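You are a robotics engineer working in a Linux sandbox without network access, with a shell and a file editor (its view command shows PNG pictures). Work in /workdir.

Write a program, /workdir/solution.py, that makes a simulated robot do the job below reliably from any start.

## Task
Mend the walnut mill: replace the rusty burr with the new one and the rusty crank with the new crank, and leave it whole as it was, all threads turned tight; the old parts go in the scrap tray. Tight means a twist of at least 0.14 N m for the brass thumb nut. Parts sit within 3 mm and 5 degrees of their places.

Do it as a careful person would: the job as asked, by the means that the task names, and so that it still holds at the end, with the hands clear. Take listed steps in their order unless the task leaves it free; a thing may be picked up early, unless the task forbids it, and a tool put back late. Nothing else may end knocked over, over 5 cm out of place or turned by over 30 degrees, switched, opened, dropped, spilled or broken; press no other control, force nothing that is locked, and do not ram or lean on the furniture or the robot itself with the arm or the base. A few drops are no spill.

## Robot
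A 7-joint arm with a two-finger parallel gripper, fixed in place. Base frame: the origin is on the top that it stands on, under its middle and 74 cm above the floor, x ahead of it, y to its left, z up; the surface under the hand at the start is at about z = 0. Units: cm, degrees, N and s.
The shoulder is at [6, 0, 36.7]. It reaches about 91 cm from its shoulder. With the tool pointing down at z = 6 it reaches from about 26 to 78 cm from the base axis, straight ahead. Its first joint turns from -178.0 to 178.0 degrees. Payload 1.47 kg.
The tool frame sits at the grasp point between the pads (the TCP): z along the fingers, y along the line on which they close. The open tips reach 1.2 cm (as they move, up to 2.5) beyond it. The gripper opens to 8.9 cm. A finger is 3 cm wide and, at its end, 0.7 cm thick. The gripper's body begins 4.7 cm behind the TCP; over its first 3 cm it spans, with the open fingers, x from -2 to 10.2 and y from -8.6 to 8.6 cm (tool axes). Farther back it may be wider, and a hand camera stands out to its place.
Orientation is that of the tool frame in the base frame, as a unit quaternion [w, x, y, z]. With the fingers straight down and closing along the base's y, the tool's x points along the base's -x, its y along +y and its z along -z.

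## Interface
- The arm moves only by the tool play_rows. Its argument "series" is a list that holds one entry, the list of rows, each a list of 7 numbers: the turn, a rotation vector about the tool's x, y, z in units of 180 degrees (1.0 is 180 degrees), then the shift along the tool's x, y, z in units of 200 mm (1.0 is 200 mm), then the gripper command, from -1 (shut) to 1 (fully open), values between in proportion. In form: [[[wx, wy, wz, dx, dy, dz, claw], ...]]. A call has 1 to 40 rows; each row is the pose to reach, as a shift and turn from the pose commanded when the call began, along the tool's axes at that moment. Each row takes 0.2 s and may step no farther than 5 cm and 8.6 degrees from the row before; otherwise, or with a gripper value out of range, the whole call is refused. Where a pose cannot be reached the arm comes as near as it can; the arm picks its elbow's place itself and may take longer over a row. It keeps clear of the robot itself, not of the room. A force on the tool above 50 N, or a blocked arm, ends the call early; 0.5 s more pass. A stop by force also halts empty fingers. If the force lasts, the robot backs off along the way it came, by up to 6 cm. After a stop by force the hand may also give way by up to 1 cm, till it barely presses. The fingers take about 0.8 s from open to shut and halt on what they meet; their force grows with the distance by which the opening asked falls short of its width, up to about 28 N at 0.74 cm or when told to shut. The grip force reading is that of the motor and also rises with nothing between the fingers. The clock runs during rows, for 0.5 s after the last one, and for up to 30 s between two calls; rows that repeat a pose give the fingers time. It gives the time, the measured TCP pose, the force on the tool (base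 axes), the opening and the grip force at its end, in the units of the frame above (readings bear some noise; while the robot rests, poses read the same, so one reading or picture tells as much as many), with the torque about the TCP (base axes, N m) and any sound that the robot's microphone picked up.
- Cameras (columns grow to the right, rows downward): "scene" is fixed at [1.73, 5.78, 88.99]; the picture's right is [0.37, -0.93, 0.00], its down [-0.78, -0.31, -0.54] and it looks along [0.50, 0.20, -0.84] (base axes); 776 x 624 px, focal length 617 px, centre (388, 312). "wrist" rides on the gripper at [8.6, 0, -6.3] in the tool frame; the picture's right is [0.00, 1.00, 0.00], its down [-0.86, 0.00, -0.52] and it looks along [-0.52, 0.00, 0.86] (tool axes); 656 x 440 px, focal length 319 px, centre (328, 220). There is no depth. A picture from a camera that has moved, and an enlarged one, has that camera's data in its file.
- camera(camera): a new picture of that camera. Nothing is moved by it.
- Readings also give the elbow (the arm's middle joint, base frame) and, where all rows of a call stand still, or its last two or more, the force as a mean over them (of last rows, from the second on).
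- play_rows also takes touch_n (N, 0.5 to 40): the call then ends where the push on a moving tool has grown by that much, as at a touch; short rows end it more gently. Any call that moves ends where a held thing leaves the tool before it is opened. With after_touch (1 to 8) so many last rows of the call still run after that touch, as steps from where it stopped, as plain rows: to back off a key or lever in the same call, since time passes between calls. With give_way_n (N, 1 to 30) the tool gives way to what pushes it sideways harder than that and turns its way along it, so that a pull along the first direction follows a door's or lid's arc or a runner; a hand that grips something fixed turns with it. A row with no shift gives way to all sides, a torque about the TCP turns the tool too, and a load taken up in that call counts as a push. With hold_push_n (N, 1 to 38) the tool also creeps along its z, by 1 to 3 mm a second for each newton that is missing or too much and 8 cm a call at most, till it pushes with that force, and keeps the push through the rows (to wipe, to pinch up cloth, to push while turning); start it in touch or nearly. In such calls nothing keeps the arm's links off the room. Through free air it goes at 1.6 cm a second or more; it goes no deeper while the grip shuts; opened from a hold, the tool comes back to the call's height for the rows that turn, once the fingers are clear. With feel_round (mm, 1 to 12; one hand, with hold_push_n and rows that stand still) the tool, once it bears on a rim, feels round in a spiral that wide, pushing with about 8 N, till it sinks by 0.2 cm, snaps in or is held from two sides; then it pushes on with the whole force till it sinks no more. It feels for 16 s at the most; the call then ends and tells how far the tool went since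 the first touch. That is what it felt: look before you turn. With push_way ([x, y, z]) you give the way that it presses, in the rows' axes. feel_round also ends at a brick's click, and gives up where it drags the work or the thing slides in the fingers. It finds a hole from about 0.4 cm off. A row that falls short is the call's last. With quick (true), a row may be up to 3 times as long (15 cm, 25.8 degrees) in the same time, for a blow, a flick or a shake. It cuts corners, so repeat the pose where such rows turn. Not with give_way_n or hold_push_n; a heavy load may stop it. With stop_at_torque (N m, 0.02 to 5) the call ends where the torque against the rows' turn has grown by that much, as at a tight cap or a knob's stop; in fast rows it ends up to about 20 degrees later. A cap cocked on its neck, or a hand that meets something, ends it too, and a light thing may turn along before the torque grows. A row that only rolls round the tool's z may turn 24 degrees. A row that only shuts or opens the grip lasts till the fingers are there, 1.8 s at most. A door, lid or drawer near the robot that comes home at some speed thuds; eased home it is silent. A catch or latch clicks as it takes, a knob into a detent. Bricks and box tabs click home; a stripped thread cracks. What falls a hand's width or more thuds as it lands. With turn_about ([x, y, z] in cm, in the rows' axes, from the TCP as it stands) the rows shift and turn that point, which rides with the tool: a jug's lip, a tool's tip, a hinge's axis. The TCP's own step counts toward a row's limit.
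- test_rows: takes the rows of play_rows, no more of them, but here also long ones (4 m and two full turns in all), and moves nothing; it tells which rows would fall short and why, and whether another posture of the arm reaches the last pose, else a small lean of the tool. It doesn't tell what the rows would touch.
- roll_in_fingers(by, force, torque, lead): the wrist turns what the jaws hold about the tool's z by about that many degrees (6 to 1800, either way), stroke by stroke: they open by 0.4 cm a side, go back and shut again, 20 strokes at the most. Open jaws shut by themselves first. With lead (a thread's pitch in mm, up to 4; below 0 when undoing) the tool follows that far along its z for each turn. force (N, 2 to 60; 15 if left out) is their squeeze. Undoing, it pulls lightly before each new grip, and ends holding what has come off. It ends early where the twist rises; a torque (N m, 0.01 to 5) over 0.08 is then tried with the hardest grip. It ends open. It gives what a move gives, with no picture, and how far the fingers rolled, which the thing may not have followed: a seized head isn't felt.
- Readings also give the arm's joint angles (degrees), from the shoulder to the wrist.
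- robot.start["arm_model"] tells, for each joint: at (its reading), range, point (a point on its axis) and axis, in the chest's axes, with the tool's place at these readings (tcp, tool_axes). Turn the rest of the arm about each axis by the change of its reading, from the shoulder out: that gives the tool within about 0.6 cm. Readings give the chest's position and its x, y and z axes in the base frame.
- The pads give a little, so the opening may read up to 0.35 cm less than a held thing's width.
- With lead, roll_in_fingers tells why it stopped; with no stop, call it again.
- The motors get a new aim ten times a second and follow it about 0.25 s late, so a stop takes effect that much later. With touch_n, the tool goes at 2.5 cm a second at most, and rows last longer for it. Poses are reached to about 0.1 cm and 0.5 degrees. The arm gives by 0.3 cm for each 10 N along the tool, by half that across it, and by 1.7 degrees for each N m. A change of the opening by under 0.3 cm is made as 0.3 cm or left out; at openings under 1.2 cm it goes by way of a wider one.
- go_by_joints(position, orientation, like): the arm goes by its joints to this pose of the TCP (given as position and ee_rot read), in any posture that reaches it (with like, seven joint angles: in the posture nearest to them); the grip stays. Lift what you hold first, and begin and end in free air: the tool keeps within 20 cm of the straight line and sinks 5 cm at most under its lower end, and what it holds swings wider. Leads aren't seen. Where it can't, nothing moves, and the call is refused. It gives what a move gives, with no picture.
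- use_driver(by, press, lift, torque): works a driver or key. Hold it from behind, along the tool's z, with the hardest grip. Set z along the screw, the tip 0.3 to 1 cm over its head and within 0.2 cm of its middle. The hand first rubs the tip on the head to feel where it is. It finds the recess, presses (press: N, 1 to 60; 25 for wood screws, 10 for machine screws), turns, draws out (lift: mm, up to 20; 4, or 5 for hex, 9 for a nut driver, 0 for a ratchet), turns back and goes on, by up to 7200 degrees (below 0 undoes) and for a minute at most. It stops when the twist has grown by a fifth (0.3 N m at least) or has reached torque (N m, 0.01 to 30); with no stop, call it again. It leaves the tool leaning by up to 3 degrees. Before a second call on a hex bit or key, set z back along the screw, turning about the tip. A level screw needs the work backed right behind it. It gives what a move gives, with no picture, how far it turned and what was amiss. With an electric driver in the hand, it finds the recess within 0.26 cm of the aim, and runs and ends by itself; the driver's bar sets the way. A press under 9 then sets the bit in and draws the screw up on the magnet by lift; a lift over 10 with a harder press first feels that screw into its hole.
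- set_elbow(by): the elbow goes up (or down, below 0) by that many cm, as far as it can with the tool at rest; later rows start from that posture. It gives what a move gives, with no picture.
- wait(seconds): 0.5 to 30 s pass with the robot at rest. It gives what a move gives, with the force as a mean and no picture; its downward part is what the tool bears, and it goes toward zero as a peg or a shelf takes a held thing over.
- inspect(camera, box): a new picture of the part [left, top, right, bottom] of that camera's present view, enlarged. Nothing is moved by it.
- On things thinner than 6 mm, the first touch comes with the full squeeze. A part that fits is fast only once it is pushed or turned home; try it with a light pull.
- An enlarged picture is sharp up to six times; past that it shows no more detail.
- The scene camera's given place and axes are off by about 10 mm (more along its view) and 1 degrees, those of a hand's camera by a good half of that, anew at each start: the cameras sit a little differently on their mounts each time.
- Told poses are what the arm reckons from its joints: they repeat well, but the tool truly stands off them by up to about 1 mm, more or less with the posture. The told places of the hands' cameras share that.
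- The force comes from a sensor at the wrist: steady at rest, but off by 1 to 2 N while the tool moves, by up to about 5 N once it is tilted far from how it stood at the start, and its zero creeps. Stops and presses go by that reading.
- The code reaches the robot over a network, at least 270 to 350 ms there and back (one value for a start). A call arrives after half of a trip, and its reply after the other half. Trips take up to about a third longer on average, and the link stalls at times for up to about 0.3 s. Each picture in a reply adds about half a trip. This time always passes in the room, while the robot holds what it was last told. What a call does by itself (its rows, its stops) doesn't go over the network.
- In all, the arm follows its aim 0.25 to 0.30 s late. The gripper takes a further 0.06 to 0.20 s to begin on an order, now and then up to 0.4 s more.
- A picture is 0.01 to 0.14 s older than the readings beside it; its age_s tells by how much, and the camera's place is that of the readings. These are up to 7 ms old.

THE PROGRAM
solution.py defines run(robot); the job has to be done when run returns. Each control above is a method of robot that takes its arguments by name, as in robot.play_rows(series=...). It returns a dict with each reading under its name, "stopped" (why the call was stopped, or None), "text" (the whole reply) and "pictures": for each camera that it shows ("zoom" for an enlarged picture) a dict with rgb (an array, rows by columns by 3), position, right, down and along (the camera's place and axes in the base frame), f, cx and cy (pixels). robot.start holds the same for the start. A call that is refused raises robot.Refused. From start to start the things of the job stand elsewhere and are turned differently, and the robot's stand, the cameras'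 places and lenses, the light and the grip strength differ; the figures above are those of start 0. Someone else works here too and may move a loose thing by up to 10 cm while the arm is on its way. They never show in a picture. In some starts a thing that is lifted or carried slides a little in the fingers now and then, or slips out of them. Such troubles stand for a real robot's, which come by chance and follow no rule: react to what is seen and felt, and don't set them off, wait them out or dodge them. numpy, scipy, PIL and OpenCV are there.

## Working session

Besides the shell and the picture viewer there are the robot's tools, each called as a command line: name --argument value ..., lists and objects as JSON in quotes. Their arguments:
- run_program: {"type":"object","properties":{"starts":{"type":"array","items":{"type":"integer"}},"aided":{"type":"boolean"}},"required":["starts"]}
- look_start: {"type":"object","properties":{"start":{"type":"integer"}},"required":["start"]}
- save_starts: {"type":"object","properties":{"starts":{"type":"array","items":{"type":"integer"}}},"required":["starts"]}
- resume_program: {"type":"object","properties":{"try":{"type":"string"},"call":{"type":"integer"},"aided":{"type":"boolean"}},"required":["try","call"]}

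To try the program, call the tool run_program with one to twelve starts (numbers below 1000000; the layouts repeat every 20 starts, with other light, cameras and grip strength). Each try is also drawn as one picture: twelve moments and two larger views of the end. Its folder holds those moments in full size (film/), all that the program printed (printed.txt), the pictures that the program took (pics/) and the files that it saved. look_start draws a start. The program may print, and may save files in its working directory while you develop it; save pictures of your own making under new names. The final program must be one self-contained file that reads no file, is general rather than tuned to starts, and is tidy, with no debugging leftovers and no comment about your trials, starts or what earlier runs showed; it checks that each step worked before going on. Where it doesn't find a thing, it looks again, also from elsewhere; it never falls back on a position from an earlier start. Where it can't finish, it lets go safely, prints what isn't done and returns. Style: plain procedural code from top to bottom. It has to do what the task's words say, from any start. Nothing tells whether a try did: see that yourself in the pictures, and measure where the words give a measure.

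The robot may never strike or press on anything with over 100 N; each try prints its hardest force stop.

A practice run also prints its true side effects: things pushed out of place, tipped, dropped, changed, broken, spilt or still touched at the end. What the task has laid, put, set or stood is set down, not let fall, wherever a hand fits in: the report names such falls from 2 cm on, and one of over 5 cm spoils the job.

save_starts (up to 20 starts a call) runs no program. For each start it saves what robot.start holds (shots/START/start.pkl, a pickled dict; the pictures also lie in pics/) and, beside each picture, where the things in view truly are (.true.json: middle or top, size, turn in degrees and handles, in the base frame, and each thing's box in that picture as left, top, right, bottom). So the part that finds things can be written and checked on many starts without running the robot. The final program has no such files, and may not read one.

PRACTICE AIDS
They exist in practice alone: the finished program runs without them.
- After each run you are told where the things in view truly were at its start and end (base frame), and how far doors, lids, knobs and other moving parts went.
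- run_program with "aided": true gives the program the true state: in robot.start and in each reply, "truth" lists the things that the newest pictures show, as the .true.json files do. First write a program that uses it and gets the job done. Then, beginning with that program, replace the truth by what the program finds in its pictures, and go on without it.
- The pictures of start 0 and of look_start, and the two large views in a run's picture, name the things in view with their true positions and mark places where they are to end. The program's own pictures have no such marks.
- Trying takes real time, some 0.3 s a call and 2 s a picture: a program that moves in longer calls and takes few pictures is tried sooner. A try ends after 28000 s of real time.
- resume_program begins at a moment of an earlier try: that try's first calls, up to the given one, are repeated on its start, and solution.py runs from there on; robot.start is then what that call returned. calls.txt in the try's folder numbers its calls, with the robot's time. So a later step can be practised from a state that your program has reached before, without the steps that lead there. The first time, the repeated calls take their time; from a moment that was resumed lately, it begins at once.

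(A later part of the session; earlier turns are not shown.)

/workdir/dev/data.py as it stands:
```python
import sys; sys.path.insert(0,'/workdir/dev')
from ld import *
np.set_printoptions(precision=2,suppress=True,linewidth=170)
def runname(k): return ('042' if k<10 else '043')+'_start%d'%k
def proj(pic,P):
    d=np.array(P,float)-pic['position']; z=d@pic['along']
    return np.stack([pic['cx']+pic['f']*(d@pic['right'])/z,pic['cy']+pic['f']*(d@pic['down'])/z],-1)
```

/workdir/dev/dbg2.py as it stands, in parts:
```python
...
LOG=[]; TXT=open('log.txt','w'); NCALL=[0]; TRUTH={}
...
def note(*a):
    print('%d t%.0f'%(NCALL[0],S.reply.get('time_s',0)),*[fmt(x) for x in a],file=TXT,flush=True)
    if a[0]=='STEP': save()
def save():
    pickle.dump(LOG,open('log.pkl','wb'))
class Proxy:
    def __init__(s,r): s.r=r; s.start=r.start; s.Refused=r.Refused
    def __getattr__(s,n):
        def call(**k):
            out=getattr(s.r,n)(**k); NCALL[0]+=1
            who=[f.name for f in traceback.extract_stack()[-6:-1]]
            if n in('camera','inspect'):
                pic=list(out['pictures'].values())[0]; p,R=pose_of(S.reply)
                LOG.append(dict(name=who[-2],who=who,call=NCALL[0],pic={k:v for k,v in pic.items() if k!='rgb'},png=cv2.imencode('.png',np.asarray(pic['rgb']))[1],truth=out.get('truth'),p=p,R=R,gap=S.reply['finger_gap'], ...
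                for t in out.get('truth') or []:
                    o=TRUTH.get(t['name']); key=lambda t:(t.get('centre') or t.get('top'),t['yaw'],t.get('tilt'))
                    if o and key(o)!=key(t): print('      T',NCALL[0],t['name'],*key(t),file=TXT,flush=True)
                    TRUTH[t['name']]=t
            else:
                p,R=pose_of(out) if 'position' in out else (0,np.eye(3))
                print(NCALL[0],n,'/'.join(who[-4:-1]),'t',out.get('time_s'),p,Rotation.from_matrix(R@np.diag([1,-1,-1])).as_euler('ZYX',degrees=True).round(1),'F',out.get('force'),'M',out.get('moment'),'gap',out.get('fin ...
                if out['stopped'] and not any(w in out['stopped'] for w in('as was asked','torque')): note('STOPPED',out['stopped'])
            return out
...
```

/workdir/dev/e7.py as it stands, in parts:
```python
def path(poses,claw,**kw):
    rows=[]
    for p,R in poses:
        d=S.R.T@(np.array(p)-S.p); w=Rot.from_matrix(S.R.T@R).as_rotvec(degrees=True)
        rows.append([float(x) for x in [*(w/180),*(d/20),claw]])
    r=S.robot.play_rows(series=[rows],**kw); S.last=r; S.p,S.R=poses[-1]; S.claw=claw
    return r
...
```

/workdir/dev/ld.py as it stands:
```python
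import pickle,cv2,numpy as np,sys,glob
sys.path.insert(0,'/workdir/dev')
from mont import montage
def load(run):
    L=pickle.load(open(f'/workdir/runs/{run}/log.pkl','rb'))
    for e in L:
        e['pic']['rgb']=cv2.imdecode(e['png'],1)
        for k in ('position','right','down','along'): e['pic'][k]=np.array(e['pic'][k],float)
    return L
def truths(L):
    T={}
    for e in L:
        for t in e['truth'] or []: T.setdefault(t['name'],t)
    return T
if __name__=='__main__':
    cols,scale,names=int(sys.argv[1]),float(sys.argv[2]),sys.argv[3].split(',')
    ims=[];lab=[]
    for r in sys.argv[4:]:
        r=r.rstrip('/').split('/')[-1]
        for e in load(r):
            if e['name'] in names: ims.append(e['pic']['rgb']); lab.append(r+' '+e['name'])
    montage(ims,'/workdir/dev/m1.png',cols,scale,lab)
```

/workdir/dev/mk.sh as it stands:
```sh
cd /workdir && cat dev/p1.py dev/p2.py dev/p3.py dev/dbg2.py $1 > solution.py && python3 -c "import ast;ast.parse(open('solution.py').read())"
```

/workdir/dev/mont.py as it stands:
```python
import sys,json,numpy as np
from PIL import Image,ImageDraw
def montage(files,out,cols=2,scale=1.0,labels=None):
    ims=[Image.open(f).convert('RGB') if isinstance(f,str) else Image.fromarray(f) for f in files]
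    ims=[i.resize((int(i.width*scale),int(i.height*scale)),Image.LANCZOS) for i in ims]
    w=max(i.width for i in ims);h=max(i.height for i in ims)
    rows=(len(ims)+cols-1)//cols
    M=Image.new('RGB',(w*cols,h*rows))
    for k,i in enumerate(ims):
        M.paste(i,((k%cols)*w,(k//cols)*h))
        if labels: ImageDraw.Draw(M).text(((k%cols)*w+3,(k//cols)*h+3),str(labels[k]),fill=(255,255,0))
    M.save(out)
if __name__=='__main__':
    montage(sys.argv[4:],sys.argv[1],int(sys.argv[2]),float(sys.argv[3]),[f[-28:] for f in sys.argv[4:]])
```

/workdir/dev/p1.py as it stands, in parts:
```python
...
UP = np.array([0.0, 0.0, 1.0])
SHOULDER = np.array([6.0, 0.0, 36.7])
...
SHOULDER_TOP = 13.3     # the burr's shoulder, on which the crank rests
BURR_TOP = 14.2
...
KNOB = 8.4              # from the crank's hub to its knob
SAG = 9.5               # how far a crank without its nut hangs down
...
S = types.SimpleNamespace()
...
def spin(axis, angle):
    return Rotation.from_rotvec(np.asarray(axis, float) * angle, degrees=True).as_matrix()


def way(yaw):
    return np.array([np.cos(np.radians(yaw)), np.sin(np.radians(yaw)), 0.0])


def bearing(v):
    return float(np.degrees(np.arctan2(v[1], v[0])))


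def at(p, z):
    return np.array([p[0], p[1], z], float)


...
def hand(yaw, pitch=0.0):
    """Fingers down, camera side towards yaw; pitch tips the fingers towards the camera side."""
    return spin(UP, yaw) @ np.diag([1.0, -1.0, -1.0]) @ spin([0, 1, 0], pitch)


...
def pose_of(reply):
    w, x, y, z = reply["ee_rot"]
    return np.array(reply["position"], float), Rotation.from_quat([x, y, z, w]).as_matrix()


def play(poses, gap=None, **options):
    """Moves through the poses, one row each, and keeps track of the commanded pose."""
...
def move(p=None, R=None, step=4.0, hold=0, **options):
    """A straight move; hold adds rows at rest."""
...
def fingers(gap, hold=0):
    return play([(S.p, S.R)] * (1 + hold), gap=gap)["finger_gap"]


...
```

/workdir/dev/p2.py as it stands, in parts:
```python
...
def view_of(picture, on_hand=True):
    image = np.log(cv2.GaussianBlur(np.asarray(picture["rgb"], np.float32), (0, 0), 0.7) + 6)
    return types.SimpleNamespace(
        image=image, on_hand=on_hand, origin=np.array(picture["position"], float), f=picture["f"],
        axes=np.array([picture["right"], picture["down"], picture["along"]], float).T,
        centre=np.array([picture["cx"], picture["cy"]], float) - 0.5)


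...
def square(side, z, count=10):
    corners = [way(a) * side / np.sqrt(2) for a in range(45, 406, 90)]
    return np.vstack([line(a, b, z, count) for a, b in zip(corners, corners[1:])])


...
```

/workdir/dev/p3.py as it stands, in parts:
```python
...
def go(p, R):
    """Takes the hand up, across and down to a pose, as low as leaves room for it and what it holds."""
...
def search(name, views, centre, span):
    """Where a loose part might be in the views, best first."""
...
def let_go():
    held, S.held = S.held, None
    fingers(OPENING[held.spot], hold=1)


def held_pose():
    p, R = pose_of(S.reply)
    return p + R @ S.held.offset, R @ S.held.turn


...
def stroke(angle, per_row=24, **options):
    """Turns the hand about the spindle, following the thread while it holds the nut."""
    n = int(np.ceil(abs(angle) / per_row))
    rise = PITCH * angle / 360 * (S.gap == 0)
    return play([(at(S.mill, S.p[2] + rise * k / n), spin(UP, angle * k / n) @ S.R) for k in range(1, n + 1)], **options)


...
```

View /workdir/start0/pics/000_scene.png

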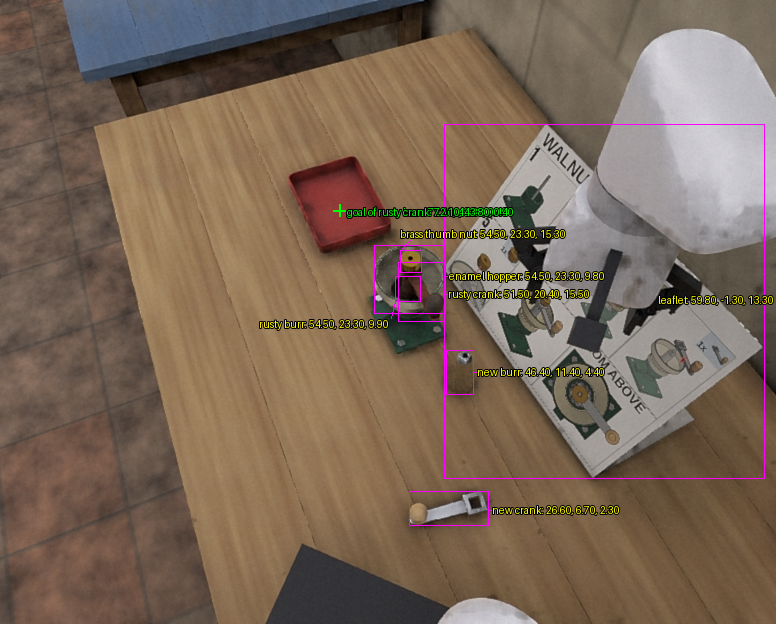

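```bash
cd /workdir; ls runs | tail -12; ls runs/046_start9; cat runs/046_start9/log.txt | tail -50; sed -n '/^17[0-9] /,/^200 /p' runs/046_start9/moves.txt | cut -c1-220
```

```text
043_start17
043_start18
043_start19
044_start8
045_start10
045_start12
046_start10
046_start14
046_start18
046_start2
046_start5
046_start9
calls.txt
film
film.png
log.pkl
log.txt
moves.txt
pics
printed.txt
solution.py
124 t275 grip new burr ('shaft', 30, 0) 2.47
      T 126 rusty burr [64.8, 48.6, 4.8] -125.0 0
126 t280 look new burr [43.32 11.64  8.7 ] 46.26 0.96
128 t282 look new burr [43.29 11.66  8.7 ] 49.87 0.86
132 t288 held new burr [-0.11  0.05  0.1 ] [-0.25  2.03  0.22] 0.98
      T 135 new burr [43.9, 26.8, 21.1] 45.0 0
135 t294 held new burr [-0.08  0.    0.02] [-1.16 -1.77  3.09] 0.99
137 t299 lowered [0. 0. 0.] 9.65 [-0.   -0.    7.55] [-0.1, -0.2, -2.3]
      T 139 new burr [44.0, 27.0, 20.1] 47.0 2
139 t300 held new burr [0.04 0.01 0.03] [-0.08 -0.1   0.15] 0.99
141 t304 lowered [0. 0. 0.] 9.65 [0.02 0.04 7.55] [0.0, -0.2, -2.0]
143 t306 held new burr [ 0.08 -0.01  0.02] [-0.56  0.51  0.71] 0.97
145 t310 lowered [0.21 0.13 0.  ] 9.65 [-0.   -0.02  7.55] [0.0, -0.3, -1.8]
      T 147 new burr [44.1, 27.0, 20.1] 48.0 3
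147 t311 held new burr [0.02 0.01 0.03] [-0.82  0.33 -0.02] 0.98
149 t315 lowered [-0.    0.25  0.  ] 9.64 [0.02 0.01 7.54] [0.2, -0.4, -2.0]
      T 151 new burr [44.0, 27.1, 20.1] 48.0 3
151 t317 held new burr [ 0.03 -0.    0.07] [-0.29 -0.49 -0.13] 0.99
153 t321 lowered [-0.22  0.12  0.  ] 9.65 [-0.02  0.01  7.55] [0.0, -0.2, -2.1]
      T 155 new burr [43.8, 27.1, 20.1] 48.0 3
155 t322 held new burr [ 0.1  -0.01  0.02] [-0.96 -0.53  0.09] 0.94
157 t326 lowered [-0.21 -0.13  0.  ] 9.60 [-0.04  0.01  7.5 ] [0.0, -0.1, -2.0]
      T 159 new burr [43.8, 27.0, 20.2] 48.0 3
159 t327 held new burr [-0.04  0.01  0.04] [-0.18 -0.5  -0.08] 0.99
164 t341 lowered [ 0.   -0.25  0.  ] -0.04 [-0.05  0.02 -2.14] [0.2, -0.3, -2.1]
      T 169 new burr [43.9, 26.9, 9.9] 47.0 0
171 t358 burr seated [0.01 0.05 0.08] 1.37 0.88
171 t358 STEP fit_the_crank
171 t358 grip new crank ('hub ends', 90, 0) 2.43
173 t362 look new crank [34.86  7.02  1.1 ] -113.11 0.94
175 t364 look new crank [34.87  7.04  1.1 ] -113.18 0.94
180 t375 held new crank [-0.19  0.01  0.23] [-1.75  0.33 -1.11] 0.96
      T 183 new crank [41.0, 24.0, 19.0] -133.0 0
183 t382 held new crank [-0.01 -0.   -0.01] [ 0.23 -0.15  0.25] 0.87
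186 t389 lowered [0. 0. 0.] -0.04 [-0.01  0.02  0.08] [-0.2, -0.4, 0.7]
      T 193 new burr [43.8, 26.9, 9.9] 47.0 0
      T 193 enamel hopper [43.9, 26.9, 9.8] -135.0 0
      T 193 new crank [28.8, 10.5, 1.3] 25.0 91
193 t403 crank hangs [-0.45  0.68 -1.11] [-129.29    4.7    -3.75] 0.44
193 t403 STEP fit_the_nut
193 t403 grip nut ('nut', 60, 0) 2.50
      T 195 new crank [28.8, 10.5, 1.3] 25.0 90
195 t409 look nut [30.18 38.28  1.9 ] 60 1.00
197 t411 look nut [30.15 38.25  1.9 ] 60 1.00
      T 201 brass thumb nut [30.1, 38.4, 1.0] -95.0 0
201 t418 held nut [-0.06  0.02  0.07] [-0.23 -0.39 -0.01] 0.99
      T 206 brass thumb nut [43.7, 26.8, 18.2] 22.0 0
206 t429 held nut [-0.02 -0.08 -0.  ] [-0.34 -0.19 -0.04] 0.97
208 t433 nut touches [0.   0.08 0.1 ] [-0.4, 0.2, 0.4]
212 t444 pull -2.77 -11.80
170 play_rows run/fit_the_burr/go t 358.5 [43.81 26.81 19.99] [-44.6   0.1  -0. ] F [0.2, 0.0, 0.4] M [0.01, 0.03, 0.01] gap 3.56 [29, 9, 6, 128, -1, 42, 81] 
172 play_rows fit_the_crank/pick_up/go t 361.9 [34.7   6.87 16.07] [-24.    0.    0.2] F [0.1, -0.1, 0.3] M [0.02, 0.02, 0.0] gap 3.56 [22, -14, -9, 164, -4, 30, 40] 
174 play_rows fit_the_crank/pick_up/move t 364.2 [34.75  7.04  6.6 ] [-23.1   0.1  -0.1] F [0.3, -0.2, 0.3] M [0.01, 0.04, 0.0] gap 3.56 [22, 11, -6, 163, 9, 6, 30] 
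176 play_rows fit_the_crank/pick_up/move t 365.8 [34.8   7.01  6.08] [-23.2   0.    0. ] F [0.2, -0.1, 0.1] M [0.03, 0.03, 0.01] gap 3.56 [21, 12, -4, 163, 10, 5, 30] 
177 play_rows pick_up/touch/move t 372.2 [34.88  7.04  3.06] [-23.2  -0.   -0.1] F [-1.0, 0.2, 4.4] M [-0.06, 0.07, -0.03] gap 3.56 [16, 21, 1, 160, 12, -2, 28] stopped in row 28: the force on the tool changed by as much
178 play_rows fit_the_crank/pick_up/move t 373.3 [34.76  7.07  3.05] [-23.1   0.    0. ] F [0.2, -0.1, 0.1] M [0.02, 0.03, 0.01] gap 3.56 [16, 21, 1, 161, 12, -2, 28] 
179 play_rows pick_up/take_hold/fingers t 374.9 [34.83  7.08  3.18] [-23.2   0.    0. ] F [0.3, -0.2, 1.5] M [0.2, 0.01, -0.01] gap 2.81 [16, 21, 1, 161, 12, -1, 28] 
181 play_rows fit_the_crank/pick_up/move t 377.4 [34.8   7.05  5.15] [-23.1  -0.1   0.1] F [0.4, -0.3, -0.8] M [0.08, 0.03, 0.0] gap 2.81 [19, 15, -2, 162, 11, 3, 28] 
182 play_rows run/fit_the_crank/go t 381.6 [43.8  26.91 19.87] [-43.4  -0.1   0.1] F [0.0, -0.2, -0.7] M [0.06, -0.03, 0.0] gap 2.81 [34, 10, 1, 128, 0, 42, 79] 
184 play_rows fit_the_crank/lower_onto/move t 384.2 [43.72 26.91 17.67] [-43.3  -0.1   0.1] F [0.1, -0.3, -0.5] M [0.08, -0.02, 0.0] gap 2.81 [34, 12, 1, 129, -1, 39, 79] 
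185 play_rows lower_onto/touch/move t 387.3 [43.75 26.93 16.68] [-43.3  -0.1   0.1] F [0.1, -0.1, -0.5] M [0.05, -0.02, 0.01] gap 2.81 [34, 13, 1, 130, -1, 37, 79] 
186 play_rows lower_onto/touch/move t 389.0 [43.81 26.91 16.44] [-43.4  -0.1   0. ] F [-0.2, -0.4, 0.7] M [0.04, 0.0, 0.01] gap 2.81 [34, 14, 1, 130, -1, 37, 79] stopped in row 5: the force on the tool changed by as much
187 play_rows run/run/fit_the_crank t 391.1 [43.48 26.63 16.69] [-43.4  -0.    9.5] F [-0.3, -0.3, -0.8] M [0.04, -0.03, 0.0] gap 2.81 [33, 9, 2, 139, 4, 23, 75] 
188 play_rows fit_the_crank/let_go/fingers t 392.5 [43.49 26.64 16.7 ] [-43.4  -0.    9.5] F [0.0, 0.0, 0.3] M [0.0, -0.01, -0.01] gap 3.64 [33, 9, 2, 139, 4, 23, 75] 
189 play_rows run/fit_the_crank/move t 394.4 [43.37 26.54 16.47] [-43.4  -0.1   9.4] F [0.0, 0.1, 2.4] M [-0.03, 0.05, 0.0] gap 3.64 [33, 9, 2, 139, 4, 22, 75] 
190 play_rows run/fit_the_crank/move t 396.6 [43.1  26.3  16.39] [-43.4  -0.    9.5] F [1.1, 0.1, 2.8] M [0.02, 0.0, 0.0] gap 3.64 [32, 9, 2, 140, 4, 22, 75] 
191 play_rows run/fit_the_crank/move t 400.6 [43.07 26.23 16.99] [-43.4  -0.1   9.4] F [-0.1, -0.2, 0.4] M [0.02, -0.01, -0.01] gap 3.64 [32, 8, 2, 140, 4, 23, 75] 
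192 play_rows run/fit_the_crank/move t 403.1 [43.09 26.26 20.95] [-43.4  -0.1   9.4] F [0.4, 0.1, -0.2] M [-0.01, 0.05, 0.0] gap 3.64 [32, 2, 2, 139, 4, 30, 75] 
194 play_rows fit_the_nut/pick_up/go t 408.9 [30.1  38.4  15.91] [60.3  0.1  0.1] F [0.2, -0.1, -0.2] M [0.02, 0.02, 0.0] gap 4.24 [40, 14, 18, 132, -7, 36, 3] 
196 play_rows fit_the_nut/pick_up/move t 411.0 [30.07 38.27  6.38] [60.1  0.1  0.1] F [0.0, -0.1, 0.1] M [0.02, 0.0, 0.01] gap 4.24 [44, 28, 12, 131, -15, 22, 9] 
198 play_rows fit_the_nut/pick_up/move t 412.6 [30.1  38.32  5.9 ] [60.1  0.1  0.1] F [-0.1, -0.1, 0.2] M [0.01, -0.01, 0.0] gap 4.24 [44, 29, 12, 131, -16, 21, 9] 
199 play_rows pick_up/touch/move t 415.6 [30.09 38.27  2.92] [60.1  0.1  0.1] F [0.1, 0.1, 0.1] M [0.0, 0.01, 0.0] gap 4.24 [46, 34, 9, 130, -18, 18, 11] 
200 play_rows pick_up/take_hold/fingers t 417.5 [30.11 38.26  2.9 ] [60.1  0.1  0.1] F [-0.2, 0.0, 0.2] M [0.02, -0.01, 0.0] gap 2.99 [46, 34, 9, 130, -18, 18, 11] 
```

```bash
cd /workdir; ls runs/046_start10/film runs/046_start10/pics | head -80; cat runs/046_start10/printed.txt; tail -30 runs/046_start10/log.txt
```

```text
runs/046_start10/film:
00_0s.png
01_23s.png
02_49s.png
03_87s.png
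04_111s.png
05_141s.png
06_178s.png
07_230s.png
08_293s.png
09_412s.png
10_513s.png
11_581s.png

runs/046_start10/pics:
000_scene.json
000_scene.png
000_wrist.json
000_wrist.png
006_wrist.json
006_wrist.png
008_wrist.json
008_wrist.png
011_wrist.json
011_wrist.png
013_wrist.json
013_wrist.png
015_wrist.json
015_wrist.png
018_wrist.json
018_wrist.png
022_zoom.json
022_zoom.png
023_wrist.json
023_wrist.png
025_zoom.json
025_zoom.png
028_zoom.json
028_zoom.png
030_zoom.json
030_zoom.png
031_wrist.json
031_wrist.png
034_zoom.json
034_zoom.png
037_zoom.json
037_zoom.png
039_zoom.json
039_zoom.png
042_zoom.json
042_zoom.png
043_wrist.json
043_wrist.png
118_zoom.json
118_zoom.png
128_wrist.json
128_wrist.png
144_wrist.json
144_wrist.png
152_zoom.json
152_zoom.png
154_zoom.json
154_zoom.png
158_zoom.json
158_zoom.png
162_zoom.json
162_zoom.png
173_zoom.json
173_zoom.png
176_zoom.json
176_zoom.png
178_zoom.json
178_zoom.png
180_zoom.json
180_zoom.png
186_zoom.json
186_zoom.png
189_zoom.json
189_zoom.png
200_zoom.json
Not done: fit_the_nut the nut does not get tight
      T 163 new burr [40.3, 16.3, 9.9] 46.0 0
      T 163 new crank [37.3, 13.0, 15.1] -134.0 13
163 t355 crank hangs [-0.25 -0.05  0.16] [-133.01   11.37   -2.58] 0.86
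163 t355 STEP fit_the_nut
163 t355 grip nut ('nut', 45, 0) 2.50
165 t360 look nut [37.15 33.81  1.9 ] 60 1.00
167 t362 look nut [37.18 33.81  1.9 ] 60 1.00
      T 171 brass thumb nut [37.3, 33.8, 1.0] -84.0 0
171 t369 held nut [-0.07  0.07  0.04] [-0.34 -0.51 -0.09] 0.97
      T 175 brass thumb nut [40.3, 16.1, 18.2] 41.0 0
175 t379 held nut [-0.05 -0.1  -0.  ] [ 0.03 -0.18  0.11] 0.97
177 t384 nut touches [-0.   -0.05 -0.06] [-0.2, -0.2, 0.4]
181 t394 pull 0.22 -7.17
188 t411 stroke None 0.03 [-0.1, 2.1, -0.1] [40.28, 16.33, 17.81]
195 t428 stroke None 0.02 [-0.3, 4.5, 0.1] [40.29, 16.33, 17.75]
202 t445 stroke None 0.03 [-0.1, 3.0, 0.0] [40.27, 16.34, 17.59]
209 t462 stroke None 0.04 [0.0, 2.6, -0.1] [40.28, 16.3, 17.51]
216 t479 stroke None 0.04 [0.3, 2.0, 0.1] [40.27, 16.31, 17.38]
223 t496 stroke None 0.03 [0.1, 2.9, -0.1] [40.28, 16.3, 17.31]
230 t510 stroke stopped in row 12: the torque grew by the amount asked; the commanded pose is now the measured one -0.04 [-1.0, -1.5, 0.1] [40.22, 16.24, 17.27]
237 t520 stroke stopped in row 2: the torque grew by the amount asked; the commanded pose is now the measured one -0.03 [2.3, 0.1, 0.2] [40.35, 16.26, 17.25]
244 t530 stroke stopped in row 2: the torque grew by the amount asked; the commanded pose is now the measured one -0.07 [2.2, -0.1, 0.0] [40.29, 16.28, 17.25]
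251 t540 stroke stopped in row 2: the torque grew by the amount asked; the commanded pose is now the measured one -0.10 [0.9, -0.1, 0.3] [40.3, 16.28, 17.24]
258 t550 stroke stopped in row 2: the torque grew by the amount asked; the commanded pose is now the measured one -0.06 [0.4, 0.2, 0.2] [40.34, 16.29, 17.24]
265 t559 stroke stopped in row 2: the torque grew by the amount asked; the commanded pose is now the measured one -0.07 [1.4, 0.3, 0.1] [40.36, 16.27, 17.26]
272 t569 stroke stopped in row 2: the torque grew by the amount asked; the commanded pose is now the measured one -0.03 [2.5, -0.4, 0.0] [40.29, 16.28, 17.27]
279 t579 stroke stopped in row 2: the torque grew by the amount asked; the commanded pose is now the measured one -0.03 [0.1, 0.3, 0.2] [40.28, 16.28, 17.27]
      T 281 new burr [40.4, 16.3, 9.9] 45.0 0
      T 281 new crank [37.2, 13.7, 15.5] -142.0 2
      T 281 brass thumb nut [40.3, 16.3, 15.3] 40.0 0
```

View /workdir/runs/046_start10/film.png

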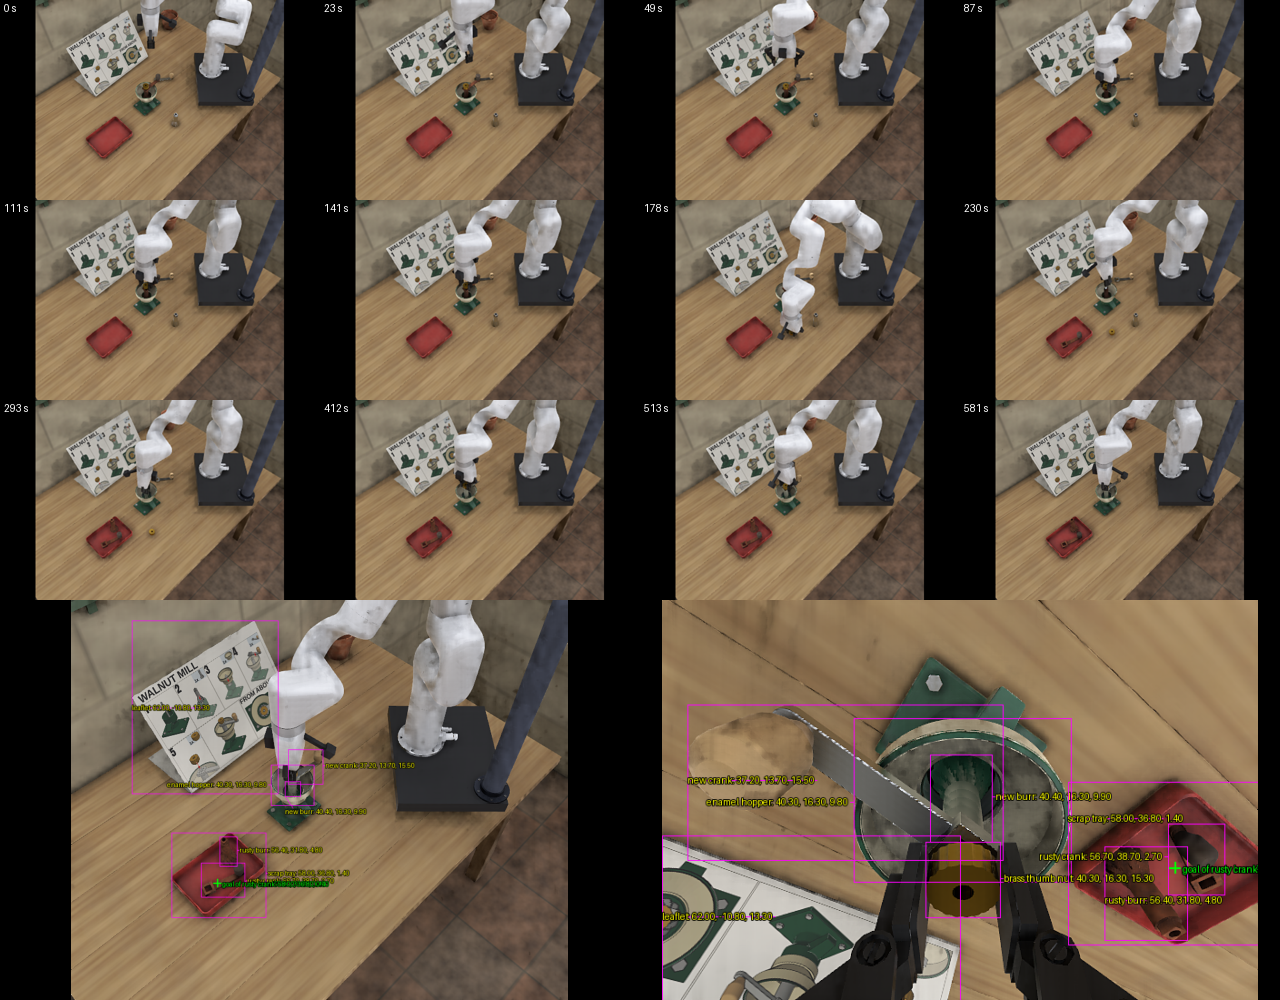

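```bash
cd /workdir; python3 - <<'E'
import re
s=open('dev/dbg2.py').read()
s=s.replace("""    pickle.dump(LOG,open('log.pkl','wb'))
""","""    pickle.dump(LOG,open('log.pkl','wb')); pickle.dump(STATES,open('states.pkl','wb'))
STATES={}
def state():
    d={k:copy.deepcopy(v) for k,v in vars(S).items() if k not in('robot','room','eye','dbg','reply','views','seen')}
    d['eye']={k:v for k,v in vars(S.eye).items() if k!='image'}
    if hasattr(S,'room') and STATES.get('roomid')!=id(S.room): STATES['roomid']=id(S.room); STATES['heights']=(S.room==0).sum(2).astype(np.uint8)
    d['position']=S.reply['position']
    if d.get('held') is not None: d['held'].seen=None
    return d
""")
s=s.replace("""            out=getattr(s.r,n)(**k); NCALL[0]+=1""","""            if hasattr(S,'eye'): STATES[NCALL[0]]=state()
            out=getattr(s.r,n)(**k); NCALL[0]+=1""")
s+='''
def restore(robot):
    import base64,zlib
    opts=pickle.loads(zlib.decompress(base64.b64decode(STATE)))
    d=min(opts,key=lambda d:np.linalg.norm(np.array(d['position'])-robot.start['position']))
    vars(S).update(d); S.robot=Proxy(robot); S.reply=robot.start
    S.eye=types.SimpleNamespace(**d['eye'],image=np.zeros((440,656,3),np.float32))
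    S.room=ndimage.distance_transform_edt(np.arange(60)>=d['heights'][...,None])
    NCALL[0]=d['call']
'''
open('dev/dbg2.py','w').write(s)
E
cat > dev/rs.py <<'E'
# usage: rs.py run:call ...   -> dev/state.py
import sys,pickle,zlib,base64,os,re,types
sys.path.insert(0,'/workdir/dev')
from off import *
out=[]
for a in sys.argv[1:]:
    run,call=a.split(':'); call=int(call); f=f'/workdir/runs/{run}/states.pkl'
    if os.path.exists(f):
        D=pickle.load(open(f,'rb')); d=D[call]; d['heights']=D['heights']
    else:
        L=load(run); e=[e for e in L if e['call']<=call][-1]; w=[e for e in L if e['name']=='snap'][0]
        eye=view_of(w['pic']); eye.origin,eye.axes=w['R'].T@(eye.origin-w['p']),w['R'].T@eye.axes
        line=[l for l in open(f'/workdir/runs/{run}/moves.txt') if l.startswith(f'{call} ')][0]
        pos,eul=[np.array(x.split(),float) for x in re.findall(r'\[([^\]]*)\]',line)[:2]]
        mill,yaw=e['places']['mill']
        sq=[l for l in open(f'/workdir/runs/{run}/log.txt') if 'burr seated' in l]
        d=dict(eye={k:v for k,v in vars(eye).items() if k!='image'},mount=e['mount'],wood=e['wood'],places=e['places'],mill=mill,yaw=yaw,position=pos,p=pos,R=Rotation.from_euler('ZYX',eul,degrees=True).as_matrix()@np.diag([1,-1,-1]),gap=0,
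            held=types.SimpleNamespace(**e['held']) if e['held'] else None,heights=np.zeros((121,121),np.uint8)+(np.arange(121)==0),corner=np.round(at(mill,0))-[60,60,0])
        if sq:
            m=re.search(r'\[([^\]]*)\] (\S+)',sq[0]); d['square']=at(mill,BURR_TOP)+np.array(m[1].split(),float),yaw+float(m[2])
    d['call']=call; out.append(d)
open('/workdir/dev/state.py','w').write('\nSTATE=%r\n'%base64.b64encode(zlib.compress(pickle.dumps(out))))
E
cat > dev/e9.py <<'E'
def tr(name,out):
    t=[t for t in out['truth'] if t['name']==name]
    return (t[0]['centre'],t[0]['yaw'],t[0].get('tilt')) if t else None
def peek(tag):
    out=S.robot.camera(camera='wrist'); note(tag,tr('new crank',out),S.reply['force'])
def run(robot):
    restore(robot)
    middle,yaw=S.square
    hub = at(held_pose()[0], SHOULDER_TOP + 1.1)
    pivot = at(hub + 1.1 * way(yaw), SHOULDER_TOP)
    offset, turn = S.held.offset, S.held.turn
    def hanging(tilt, out, up):
        Q = spin(UP, yaw) @ spin([0, 1, 0], tilt)
        R = Q @ turn.T
        return pivot + Q @ [out - 1.1, 0, 1.1] + up * UP - R @ offset, R
    play([hanging(0, 0, 0), hanging(4, 0, 0)] + [hanging(SAG, -0.2, 0)] * 4); peek('tilted')
    let_go(); peek('open')
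    move(*hanging(SAG, 0, -0.25), step=0.1, hold=1); peek('press')
    move(*hanging(SAG, 0.4, -0.25), step=0.1, hold=3); peek('drag')
    move(*hanging(SAG, 0.4, 0.1), step=0.05, hold=1); peek('lift1')
    move(*hanging(SAG, 0.4, 0.4), step=0.05, hold=1); peek('lift2')
    move(S.p + 1 * UP, step=0.5); peek('lift3')
    move(S.p + 3 * UP, step=0.5); peek('lift4')
    save()
E
python3 dev/rs.py 046_start9:186 046_start10:156 046_start2:162 046_start18:181 && sh dev/mk.sh "dev/state.py dev/e9.py"; sed -n 184,188p runs/046_start9/calls.txt | cut -c1-200
```

```text
184 384.2 s play_rows
185 387.3 s play_rows
186 389.0 s play_rows
187 391.1 s play_rows
188 392.5 s play_rowsTraceback (most recent call last):
  File "/workdir/dev/rs.py", line 11, in <module>
    L=load(run); e=[e for e in L if e['call']<=call][-1]; w=[e for e in L if e['name']=='snap'][0]
                                                            ~~~~~~~~~~~~~~~~~~~~~~~~~~~~~~~~~~~^^^
IndexError: list index out of range
```

```bash
cd /workdir; sed -i "s/if e\['name'\]=='snap'\]\[0\]/if e['pic']['rgb'].shape[0]==440 and e['pic']['f']<400][0]/" dev/rs.py; python3 dev/rs.py 046_start9:186 046_start10:156 046_start2:162 046_start18:181 && sh dev/mk.sh "dev/state.py dev/e9.py"; ls -la solution.py
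```

```text
-rw-r--r-- 1 agent agent 59837 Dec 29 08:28 solution.py
```

resume_program --try "046_start9" --call 186 --aided true

```text
start 9: the program ran to its end; ended at 409 s after 16 calls; force stops 0; side effects: none; picture: runs/047_start9/film.png
truly, at the start (base frame, cm): new burr middle [43.3, 11.7, 4.4], turned 47.0 degrees; enamel hopper middle [43.8, 26.9, 9.8], turned -135.0 degrees; new crank middle [33.3, 3.4, 2.3], turned -113.0 degrees; brass thumb nut middle [43.8, 26.9, 15.3], turned -135.0 degrees; rusty burr middle [43.8, 26.9, 9.9], turned -135.0 degrees; rusty crank middle [40.9, 24.0, 15.5], turned -135.0 degrees; scrap top [61.5, 47.4, 0.4], turned -135.0 degrees; leaflet middle [66.2, 10.6, 13.3], turned -138.0 degrees
truly, at the end (base frame, cm): new burr middle [43.8, 26.9, 9.9], turned 47.0 degrees; enamel hopper middle [43.8, 26.9, 9.8], turned -135.0 degrees; new crank middle [40.8, 23.6, 15.1], turned -133.0 degrees; brass thumb nut middle [30.2, 38.3, 1.0], turned -95.0 degrees; rusty burr middle [64.8, 48.6, 4.8], turned -125.0 degrees; rusty crank middle [59.1, 44.2, 2.7], turned 105.0 degrees; scrap top [61.5, 47.1, 0.4], turned -135.0 degrees; leaflet middle [66.2, 10.6, 13.3], turned -138.0 degrees; scrap tray middle [61.5, 47.1, 1.4], turned -135.0 degrees
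```

```bash
cd /workdir; grep -v "^      T" runs/047_start9/log.txt; cat runs/047_start9/printed.txt; python3 dev/ld.py 4 0.6 peek 047_start9
```

```text
188 t391 tilted ([40.9, 23.8, 15.1], -133.0, 9) [-0.7, -1.4, -0.8]
190 t393 open ([40.9, 23.7, 15.1], -133.0, 11) [0.1, -0.1, 0.2]
192 t395 press ([40.9, 23.8, 15.0], -133.0, 9) [-0.1, 0.0, 2.4]
194 t398 drag ([40.8, 23.7, 15.0], -133.0, 10) [1.2, 0.4, 2.8]
196 t401 lift1 ([40.8, 23.7, 15.1], -133.0, 12) [0.0, 0.0, 0.0]
198 t404 lift2 ([40.8, 23.6, 15.1], -133.0, 13) [0.0, -0.1, 0.1]
200 t406 lift3 ([40.8, 23.6, 15.1], -133.0, 13) [-0.1, 0.0, 0.0]
202 t408 lift4 ([40.8, 23.6, 15.1], -133.0, 13) [0.1, -0.1, 0.0]Traceback (most recent call last):
  File "/workdir/dev/ld.py", line 22, in <module>
    montage(ims,'/workdir/dev/m1.png',cols,scale,lab)
    ~~~~~~~^^^^^^^^^^^^^^^^^^^^^^^^^^^^^^^^^^^^^^^^^^
  File "/workdir/dev/mont.py", line 6, in montage
    w=max(i.width for i in ims);h=max(i.height for i in ims)
ValueError: max() iterable argument is empty
```

View /workdir/dev/m1.png

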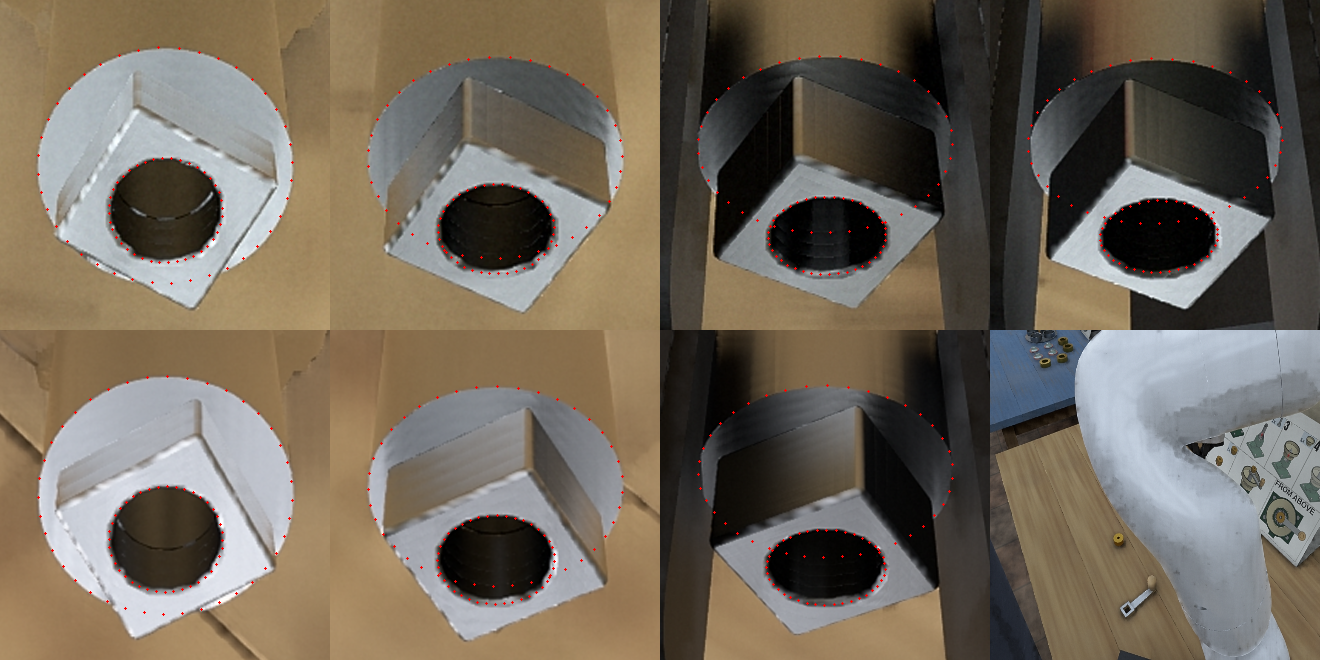

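```bash
cd /workdir; cat > dev/e9.py <<'E'
def tr(name,out):
    t=[t for t in out['truth'] if t['name']==name]
    return t[0].get('tilt') if t else None
RES=[]
def peek(tag):
    out=S.robot.camera(camera='wrist'); F=np.array(S.reply['force']); RES.append('%s %s (%.1f %.1f)'%(tag,tr('new crank',out),F@way(S.square[1]),F[2])); return tr('new crank',out)
def run(robot):
    restore(robot)
    middle,yaw=S.square
    hub = at(held_pose()[0], SHOULDER_TOP + 1.1)
    pivot = at(hub + 1.1 * way(yaw), SHOULDER_TOP)
    offset, turn = S.held.offset, S.held.turn
    S.held=None
    def hanging(tilt, out, up):
        Q = spin(UP, yaw) @ spin([0, 1, 0], tilt)
        R = Q @ turn.T
        return pivot + Q @ [out - 1.1, 0, 1.1] + up * UP - R @ offset, R
    for rep in range(2):
      for v in range(5):
        RES.clear()
        move(*hanging(0,[-0.15,0.15][rep],0),hold=1)
        o=[-0.2,-0.2,0,0.1,-0.2][v]
        play([hanging(0, 0, 0), hanging(4, 0, 0)] + [hanging(SAG, o, 0)] * 4); peek('tilted')
        if v in(0,1,4):
            fingers(3.6,1); peek('open')
            move(*hanging(SAG, o, -0.3), step=0.1, hold=1); peek('press')
            if v==0:
                play([hanging(SAG,o,-0.4)]*4,gap=4.8); peek('spread')
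            if v==1:
                fingers(6.0,1); peek('spread')
            if v==4:
                play([hanging(SAG,o,-0.4)]*3,gap=4.6); peek('spread')
                move(*hanging(SAG, 0.2, -0.4), step=0.1, hold=1); peek('drag')
        else:
            fingers(4.6,1); peek('open')
        move(S.p+0.6*UP,step=0.05,hold=2); peek('lift')
        S.reply=S.robot.wait(seconds=5); t=peek('wait')
        note('V',v,*RES)
        if t>20: return save()
        S.gap=3.6
        move(*hanging(SAG,-0.1,0),step=0.1,hold=2)
        g=fingers(0,2)
        play([hanging(4,0,0),hanging(0,0,0),hanging(0,0,-0.1),hanging(0,0,0)])
    save()
E
sh dev/mk.sh "dev/state.py dev/e9.py"
```

```text
(no output)
```

resume_program --try "046_start9" --call 186 --aided true

```text
start 9: the program ran to its end; ended at 644 s after 148 calls; force stops 0; side effects: wm crank is still touched; picture: runs/048_start9/film.png
truly, at the start (base frame, cm): new burr middle [43.3, 11.7, 4.4], turned 47.0 degrees; enamel hopper middle [43.8, 26.9, 9.8], turned -135.0 degrees; new crank middle [33.3, 3.4, 2.3], turned -113.0 degrees; brass thumb nut middle [43.8, 26.9, 15.3], turned -135.0 degrees; rusty burr middle [43.8, 26.9, 9.9], turned -135.0 degrees; rusty crank middle [40.9, 24.0, 15.5], turned -135.0 degrees; scrap top [61.5, 47.4, 0.4], turned -135.0 degrees; leaflet middle [66.2, 10.6, 13.3], turned -138.0 degrees
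truly, at the end (base frame, cm): new burr middle [43.9, 26.9, 9.9], turned 47.0 degrees; enamel hopper middle [43.9, 26.9, 9.8], turned -135.0 degrees; new crank middle [41.2, 23.9, 15.5], turned -133.0 degrees; brass thumb nut middle [30.2, 38.3, 1.0], turned -95.0 degrees; rusty burr middle [64.8, 48.6, 4.8], turned -125.0 degrees; rusty crank middle [59.1, 44.2, 2.7], turned 105.0 degrees; scrap top [61.5, 47.1, 0.4], turned -135.0 degrees; leaflet middle [66.2, 10.6, 13.3], turned -138.0 degrees; scrap tray middle [61.5, 47.1, 1.4], turned -135.0 degrees
```

```bash
cd /workdir; grep -v "^      T" runs/048_start9/log.txt; cat runs/048_start9/printed.txt
```

```text
199 t409 V 0 tilted 9 (0.5 -0.5) open 11 (-0.1 0.0) press 9 (0.5 2.8) spread 9 (-0.5 2.3) lift 10 (0.0 0.2) wait 10 (0.0 0.1)
215 t436 V 1 tilted 10 (1.5 0.1) open 11 (-0.1 0.5) press 9 (0.5 2.8) spread 10 (-0.1 0.1) lift 10 (-0.1 0.3) wait 10 (-0.2 0.3)
227 t458 V 2 tilted 10 (-0.5 0.4) open 11 (0.1 0.3) lift 11 (0.1 0.2) wait 11 (-0.1 0.1)
239 t480 V 3 tilted 11 (-2.4 0.2) open 10 (0.0 0.2) lift 10 (0.0 0.1) wait 10 (0.0 0.0)
257 t510 V 4 tilted 10 (2.6 0.0) open 11 (-0.0 0.3) press 9 (1.5 4.7) spread 9 (0.5 4.2) drag 9 (-0.6 2.4) lift 10 (0.1 0.4) wait 10 (-0.1 0.2)
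273 t536 V 0 tilted 9 (2.0 0.2) open 11 (-0.1 0.7) press 9 (1.5 4.4) spread 9 (0.2 4.1) lift 10 (0.1 0.1) wait 10 (-0.1 0.2)
289 t563 V 1 tilted 10 (2.7 0.2) open 11 (-0.1 0.4) press 9 (1.6 4.8) spread 10 (-0.1 0.4) lift 10 (0.1 0.3) wait 10 (0.0 0.3)
301 t586 V 2 tilted 10 (-0.9 0.5) open 10 (-0.0 0.1) lift 10 (0.2 0.1) wait 10 (0.1 0.2)
313 t608 V 3 tilted 10 (-2.7 1.5) open 10 (-0.3 0.4) lift 10 (-0.1 0.2) wait 10 (-0.1 0.3)
331 t638 V 4 tilted 9 (1.6 0.9) open 10 (-0.4 0.7) press 9 (1.2 4.6) spread 9 (-0.1 3.7) drag 9 (-0.4 3.3) lift 10 (0.0 0.2) wait 10 (0.0 0.5)
```

```bash
cd /workdir; sed -n '/^22[0-9] /p;/^23[0-8] /p' runs/046_start10/moves.txt | cut -c1-200; cat > dev/e10.py <<'E'
def tr(name,out):
    t=[t for t in out['truth'] if t['name']==name]
    return (t[0]['centre'],t[0]['yaw'],t[0].get('tilt')) if t else None
def peek(tag):
    out=S.robot.camera(camera='wrist'); note(tag,*[tr(n,out) for n in('new crank','new burr','brass thumb nut')])
def run(robot):
    restore(robot); S.held=None
    outward=bearing(S.mill-SHOULDER)
    def regrip():
        fingers(4.2,1); stroke((outward+145-bearing(S.R[:,0]))%360); fingers(0,2); note('zero',move(hold=2)['moment'])
    regrip()
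    stroke(-290,12,stop_at_torque=0.1); note('stop',S.reply['stopped'],S.reply['moment'],bearing(S.R[:,0])); peek('a')
    for k in range(14):
        stroke(-3,3); r=move(hold=2); note(k,r['moment'],r['force'],bearing(pose_of(r)[1][:,0]),bearing(S.R[:,0]))
        if abs(r['moment'][2])>0.28: break
    peek('b')
    fingers(4.2,1); move(at(S.p,24)); peek('c')
    # turn the crank back by its knob
    yaw=-142.
    knob=lambda y: at(S.mill+KNOB*way(y),SHOULDER_TOP+1.1+1.9+1.3)
    R=hand(yaw+180); S.gap=4
    go(at(knob(yaw),24),R); move(knob(yaw),step=1); fingers(0,2); note('grip',S.reply['finger_gap'],S.reply['force']); peek('d')
    for y in np.arange(yaw+2,yaw+13,2):
        move(knob(y),hand(y+180),hold=2); note(y,np.array(S.reply['mean force'])@spin(UP,y)); peek('e')
    fingers(4,1); move(at(S.p,24)); peek('f')
    go(at(S.mill,22),hand(outward)); S.gap=4.2; move(at(S.mill,17.3),step=1); fingers(0,2); note('zero',move(hold=2)['moment'])
    for k in range(14):
        stroke(-1,3); r=move(hold=2); note(k,r['moment'],r['force'],bearing(pose_of(r)[1][:,0]),bearing(S.R[:,0]))
        if abs(r['moment'][2])>0.28: break
    fingers(4.2,1); move(at(S.p,24)); peek('g')
    save()
E
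python3 dev/rs.py 046_start10:223 && sh dev/mk.sh "dev/state.py dev/e10.py"
```

```text
220 play_rows run/fit_the_nut/stroke t 486.5 [40.25 16.21 17.39] [170.4   0.1   0.1] F [0.1, -0.3, 0.0] M [0.06, 0.02, 0.01] gap 4.2 [14, -1, 11, 147, 0, 34, -145] 
221 play_rows fit_the_nut/take_hold/fingers t 488.4 [40.28 16.28 17.42] [170.4   0.1  -0. ] F [0.3, 2.2, 0.4] M [0.1, -0.02, 0.04] gap 2.93 [14, -1, 11, 147, 0, 34, -145] 
222 play_rows run/fit_the_nut/stroke t 494.3 [40.28 16.3  17.31] [-119.5    0.2   -0.1] F [0.2, 2.9, -0.1] M [0.04, 0.0, 0.05] gap 2.93 [10, -1, 15, 147, 1, 34, 144] 
223 play_rows fit_the_nut/twist/move t 495.8 [40.28 16.3  17.31] [-119.5    0.2   -0.1] F [0.1, 2.9, -0.1] M [0.04, -0.03, 0.03] gap 2.93 [10, -1, 15, 147, 1, 34, 144] 
224 play_rows fit_the_nut/twist/move t 497.2 [40.28 16.3  17.31] [-119.5    0.3    0. ] F [0.2, 2.8, 0.2] M [0.03, -0.07, 0.03] gap 2.93 [10, -1, 15, 147, 1, 34, 144] 
225 play_rows fit_the_nut/let_go/fingers t 498.9 [40.27 16.2  17.32] [-119.5    0.3    0. ] F [0.0, -0.3, 0.2] M [0.05, 0.01, 0.01] gap 4.24 [10, -1, 15, 147, 1, 34, 144] 
226 play_rows run/fit_the_nut/move t 499.9 [40.27 16.2  17.32] [-119.5    0.3    0. ] F [-0.1, -0.3, 0.0] M [0.06, -0.01, 0.01] gap 4.24 [10, -1, 15, 147, 1, 34, 144] 
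227 play_rows run/fit_the_nut/stroke t 503.4 [40.27 16.17 17.31] [170.5  -0.2   0. ] F [0.1, -0.4, 0.1] M [0.07, 0.02, 0.01] gap 4.24 [14, -1, 11, 147, 1, 34, -146] 
228 play_rows fit_the_nut/take_hold/fingers t 505.2 [40.29 16.27 17.32] [170.4  -0.1  -0.1] F [0.4, 2.3, 0.1] M [0.1, 0.0, 0.02] gap 3.0 [14, -1, 11, 147, 1, 34, -146] 
229 play_rows run/fit_the_nut/stroke t 508.4 [40.22 16.24 17.27] [52.5 -0.1 -0.1] F [-0.3, -0.3, 0.2] M [0.07, 0.02, -0.06] gap 2.93 [13, -1, 13, 147, 0, 34, -28] stopped in row 12: the torque grew by
230 play_rows fit_the_nut/twist/move t 509.8 [40.22 16.24 17.27] [52.6 -0.1 -0.1] F [-1.0, -1.5, 0.1] M [0.07, 0.02, -0.04] gap 2.93 [13, -1, 13, 147, 0, 34, -28] 
231 play_rows fit_the_nut/twist/move t 511.3 [40.22 16.24 17.27] [52.6 -0.1 -0.1] F [-0.7, -1.8, 0.1] M [0.09, 0.06, -0.03] gap 2.93 [13, -1, 13, 147, 0, 34, -28] 
232 play_rows fit_the_nut/let_go/fingers t 512.8 [40.25 16.27 17.28] [52.6 -0.1 -0.1] F [-0.1, -0.3, -0.1] M [0.06, -0.01, 0.01] gap 4.16 [13, -1, 13, 147, 0, 34, -28] 
233 play_rows run/fit_the_nut/move t 513.8 [40.25 16.27 17.28] [52.6 -0.1 -0.1] F [0.0, -0.4, 0.1] M [0.07, 0.01, 0.0] gap 4.16 [13, -1, 13, 147, 0, 34, -28] 
234 play_rows run/fit_the_nut/stroke t 515.9 [40.3  16.21 17.25] [170.7   0.2  -0.2] F [0.0, -0.4, 0.0] M [0.06, -0.01, 0.01] gap 4.16 [14, -1, 12, 147, 0, 34, -146] 
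235 play_rows fit_the_nut/take_hold/fingers t 517.7 [40.31 16.26 17.25] [170.7   0.2  -0.2] F [0.1, 2.2, 0.1] M [0.08, -0.03, 0.03] gap 2.95 [14, -1, 12, 147, 0, 33, -146] 
236 play_rows run/fit_the_nut/stroke t 518.8 [40.35 16.26 17.25] [169.6   0.3  -0.1] F [1.7, 0.7, 0.2] M [0.03, -0.02, -0.06] gap 2.95 [14, -1, 12, 147, 0, 34, -144] stopped in row 2: the torque grew 
237 play_rows fit_the_nut/twist/move t 520.3 [40.35 16.26 17.25] [169.6   0.3  -0.1] F [2.3, 0.1, 0.2] M [0.01, -0.05, -0.03] gap 2.95 [14, -1, 12, 147, 0, 33, -144] 
238 play_rows fit_the_nut/twist/move t 521.8 [40.35 16.26 17.25] [169.6   0.3  -0.3] F [2.5, -0.1, 0.1] M [0.05, -0.04, -0.03] gap 2.95 [14, -1, 12, 147, 0, 33, -144] 
```

resume_program --try "046_start10" --call 223 --aided true

```text
start 10: the program ran to its end; ended at 557 s after 46 calls; force stops 0; side effects: none; picture: runs/049_start10/film.png
truly, at the start (base frame, cm): new burr middle [25.5, 28.1, 4.4], turned 120.0 degrees; enamel hopper middle [40.3, 16.3, 9.8], turned -135.0 degrees; new crank middle [31.1, -1.5, 2.3], turned -172.0 degrees; brass thumb nut middle [40.3, 16.3, 15.3], turned -135.0 degrees; rusty burr middle [40.3, 16.3, 9.9], turned -135.0 degrees; rusty crank middle [37.4, 13.3, 15.5], turned -135.0 degrees; scrap top [58.0, 36.8, 0.4], turned -135.0 degrees; leaflet middle [62.0, -10.8, 13.3], turned -132.0 degrees
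truly, at the end (base frame, cm): new burr middle [40.4, 16.3, 9.9], turned 45.0 degrees; enamel hopper middle [40.3, 16.3, 9.8], turned -135.0 degrees; new crank middle [37.8, 13.1, 15.5], turned -129.0 degrees; brass thumb nut middle [40.3, 16.3, 15.3], turned 40.0 degrees; rusty burr middle [56.4, 31.8, 4.8], turned -129.0 degrees; rusty crank middle [56.7, 38.7, 2.7], turned -150.0 degrees; scrap top [58.0, 36.8, 0.4], turned -135.0 degrees; scrap tray middle [58.0, 36.8, 1.4], turned -135.0 degrees; leaflet middle [62.0, -10.8, 13.3], turned -132.0 degrees
```

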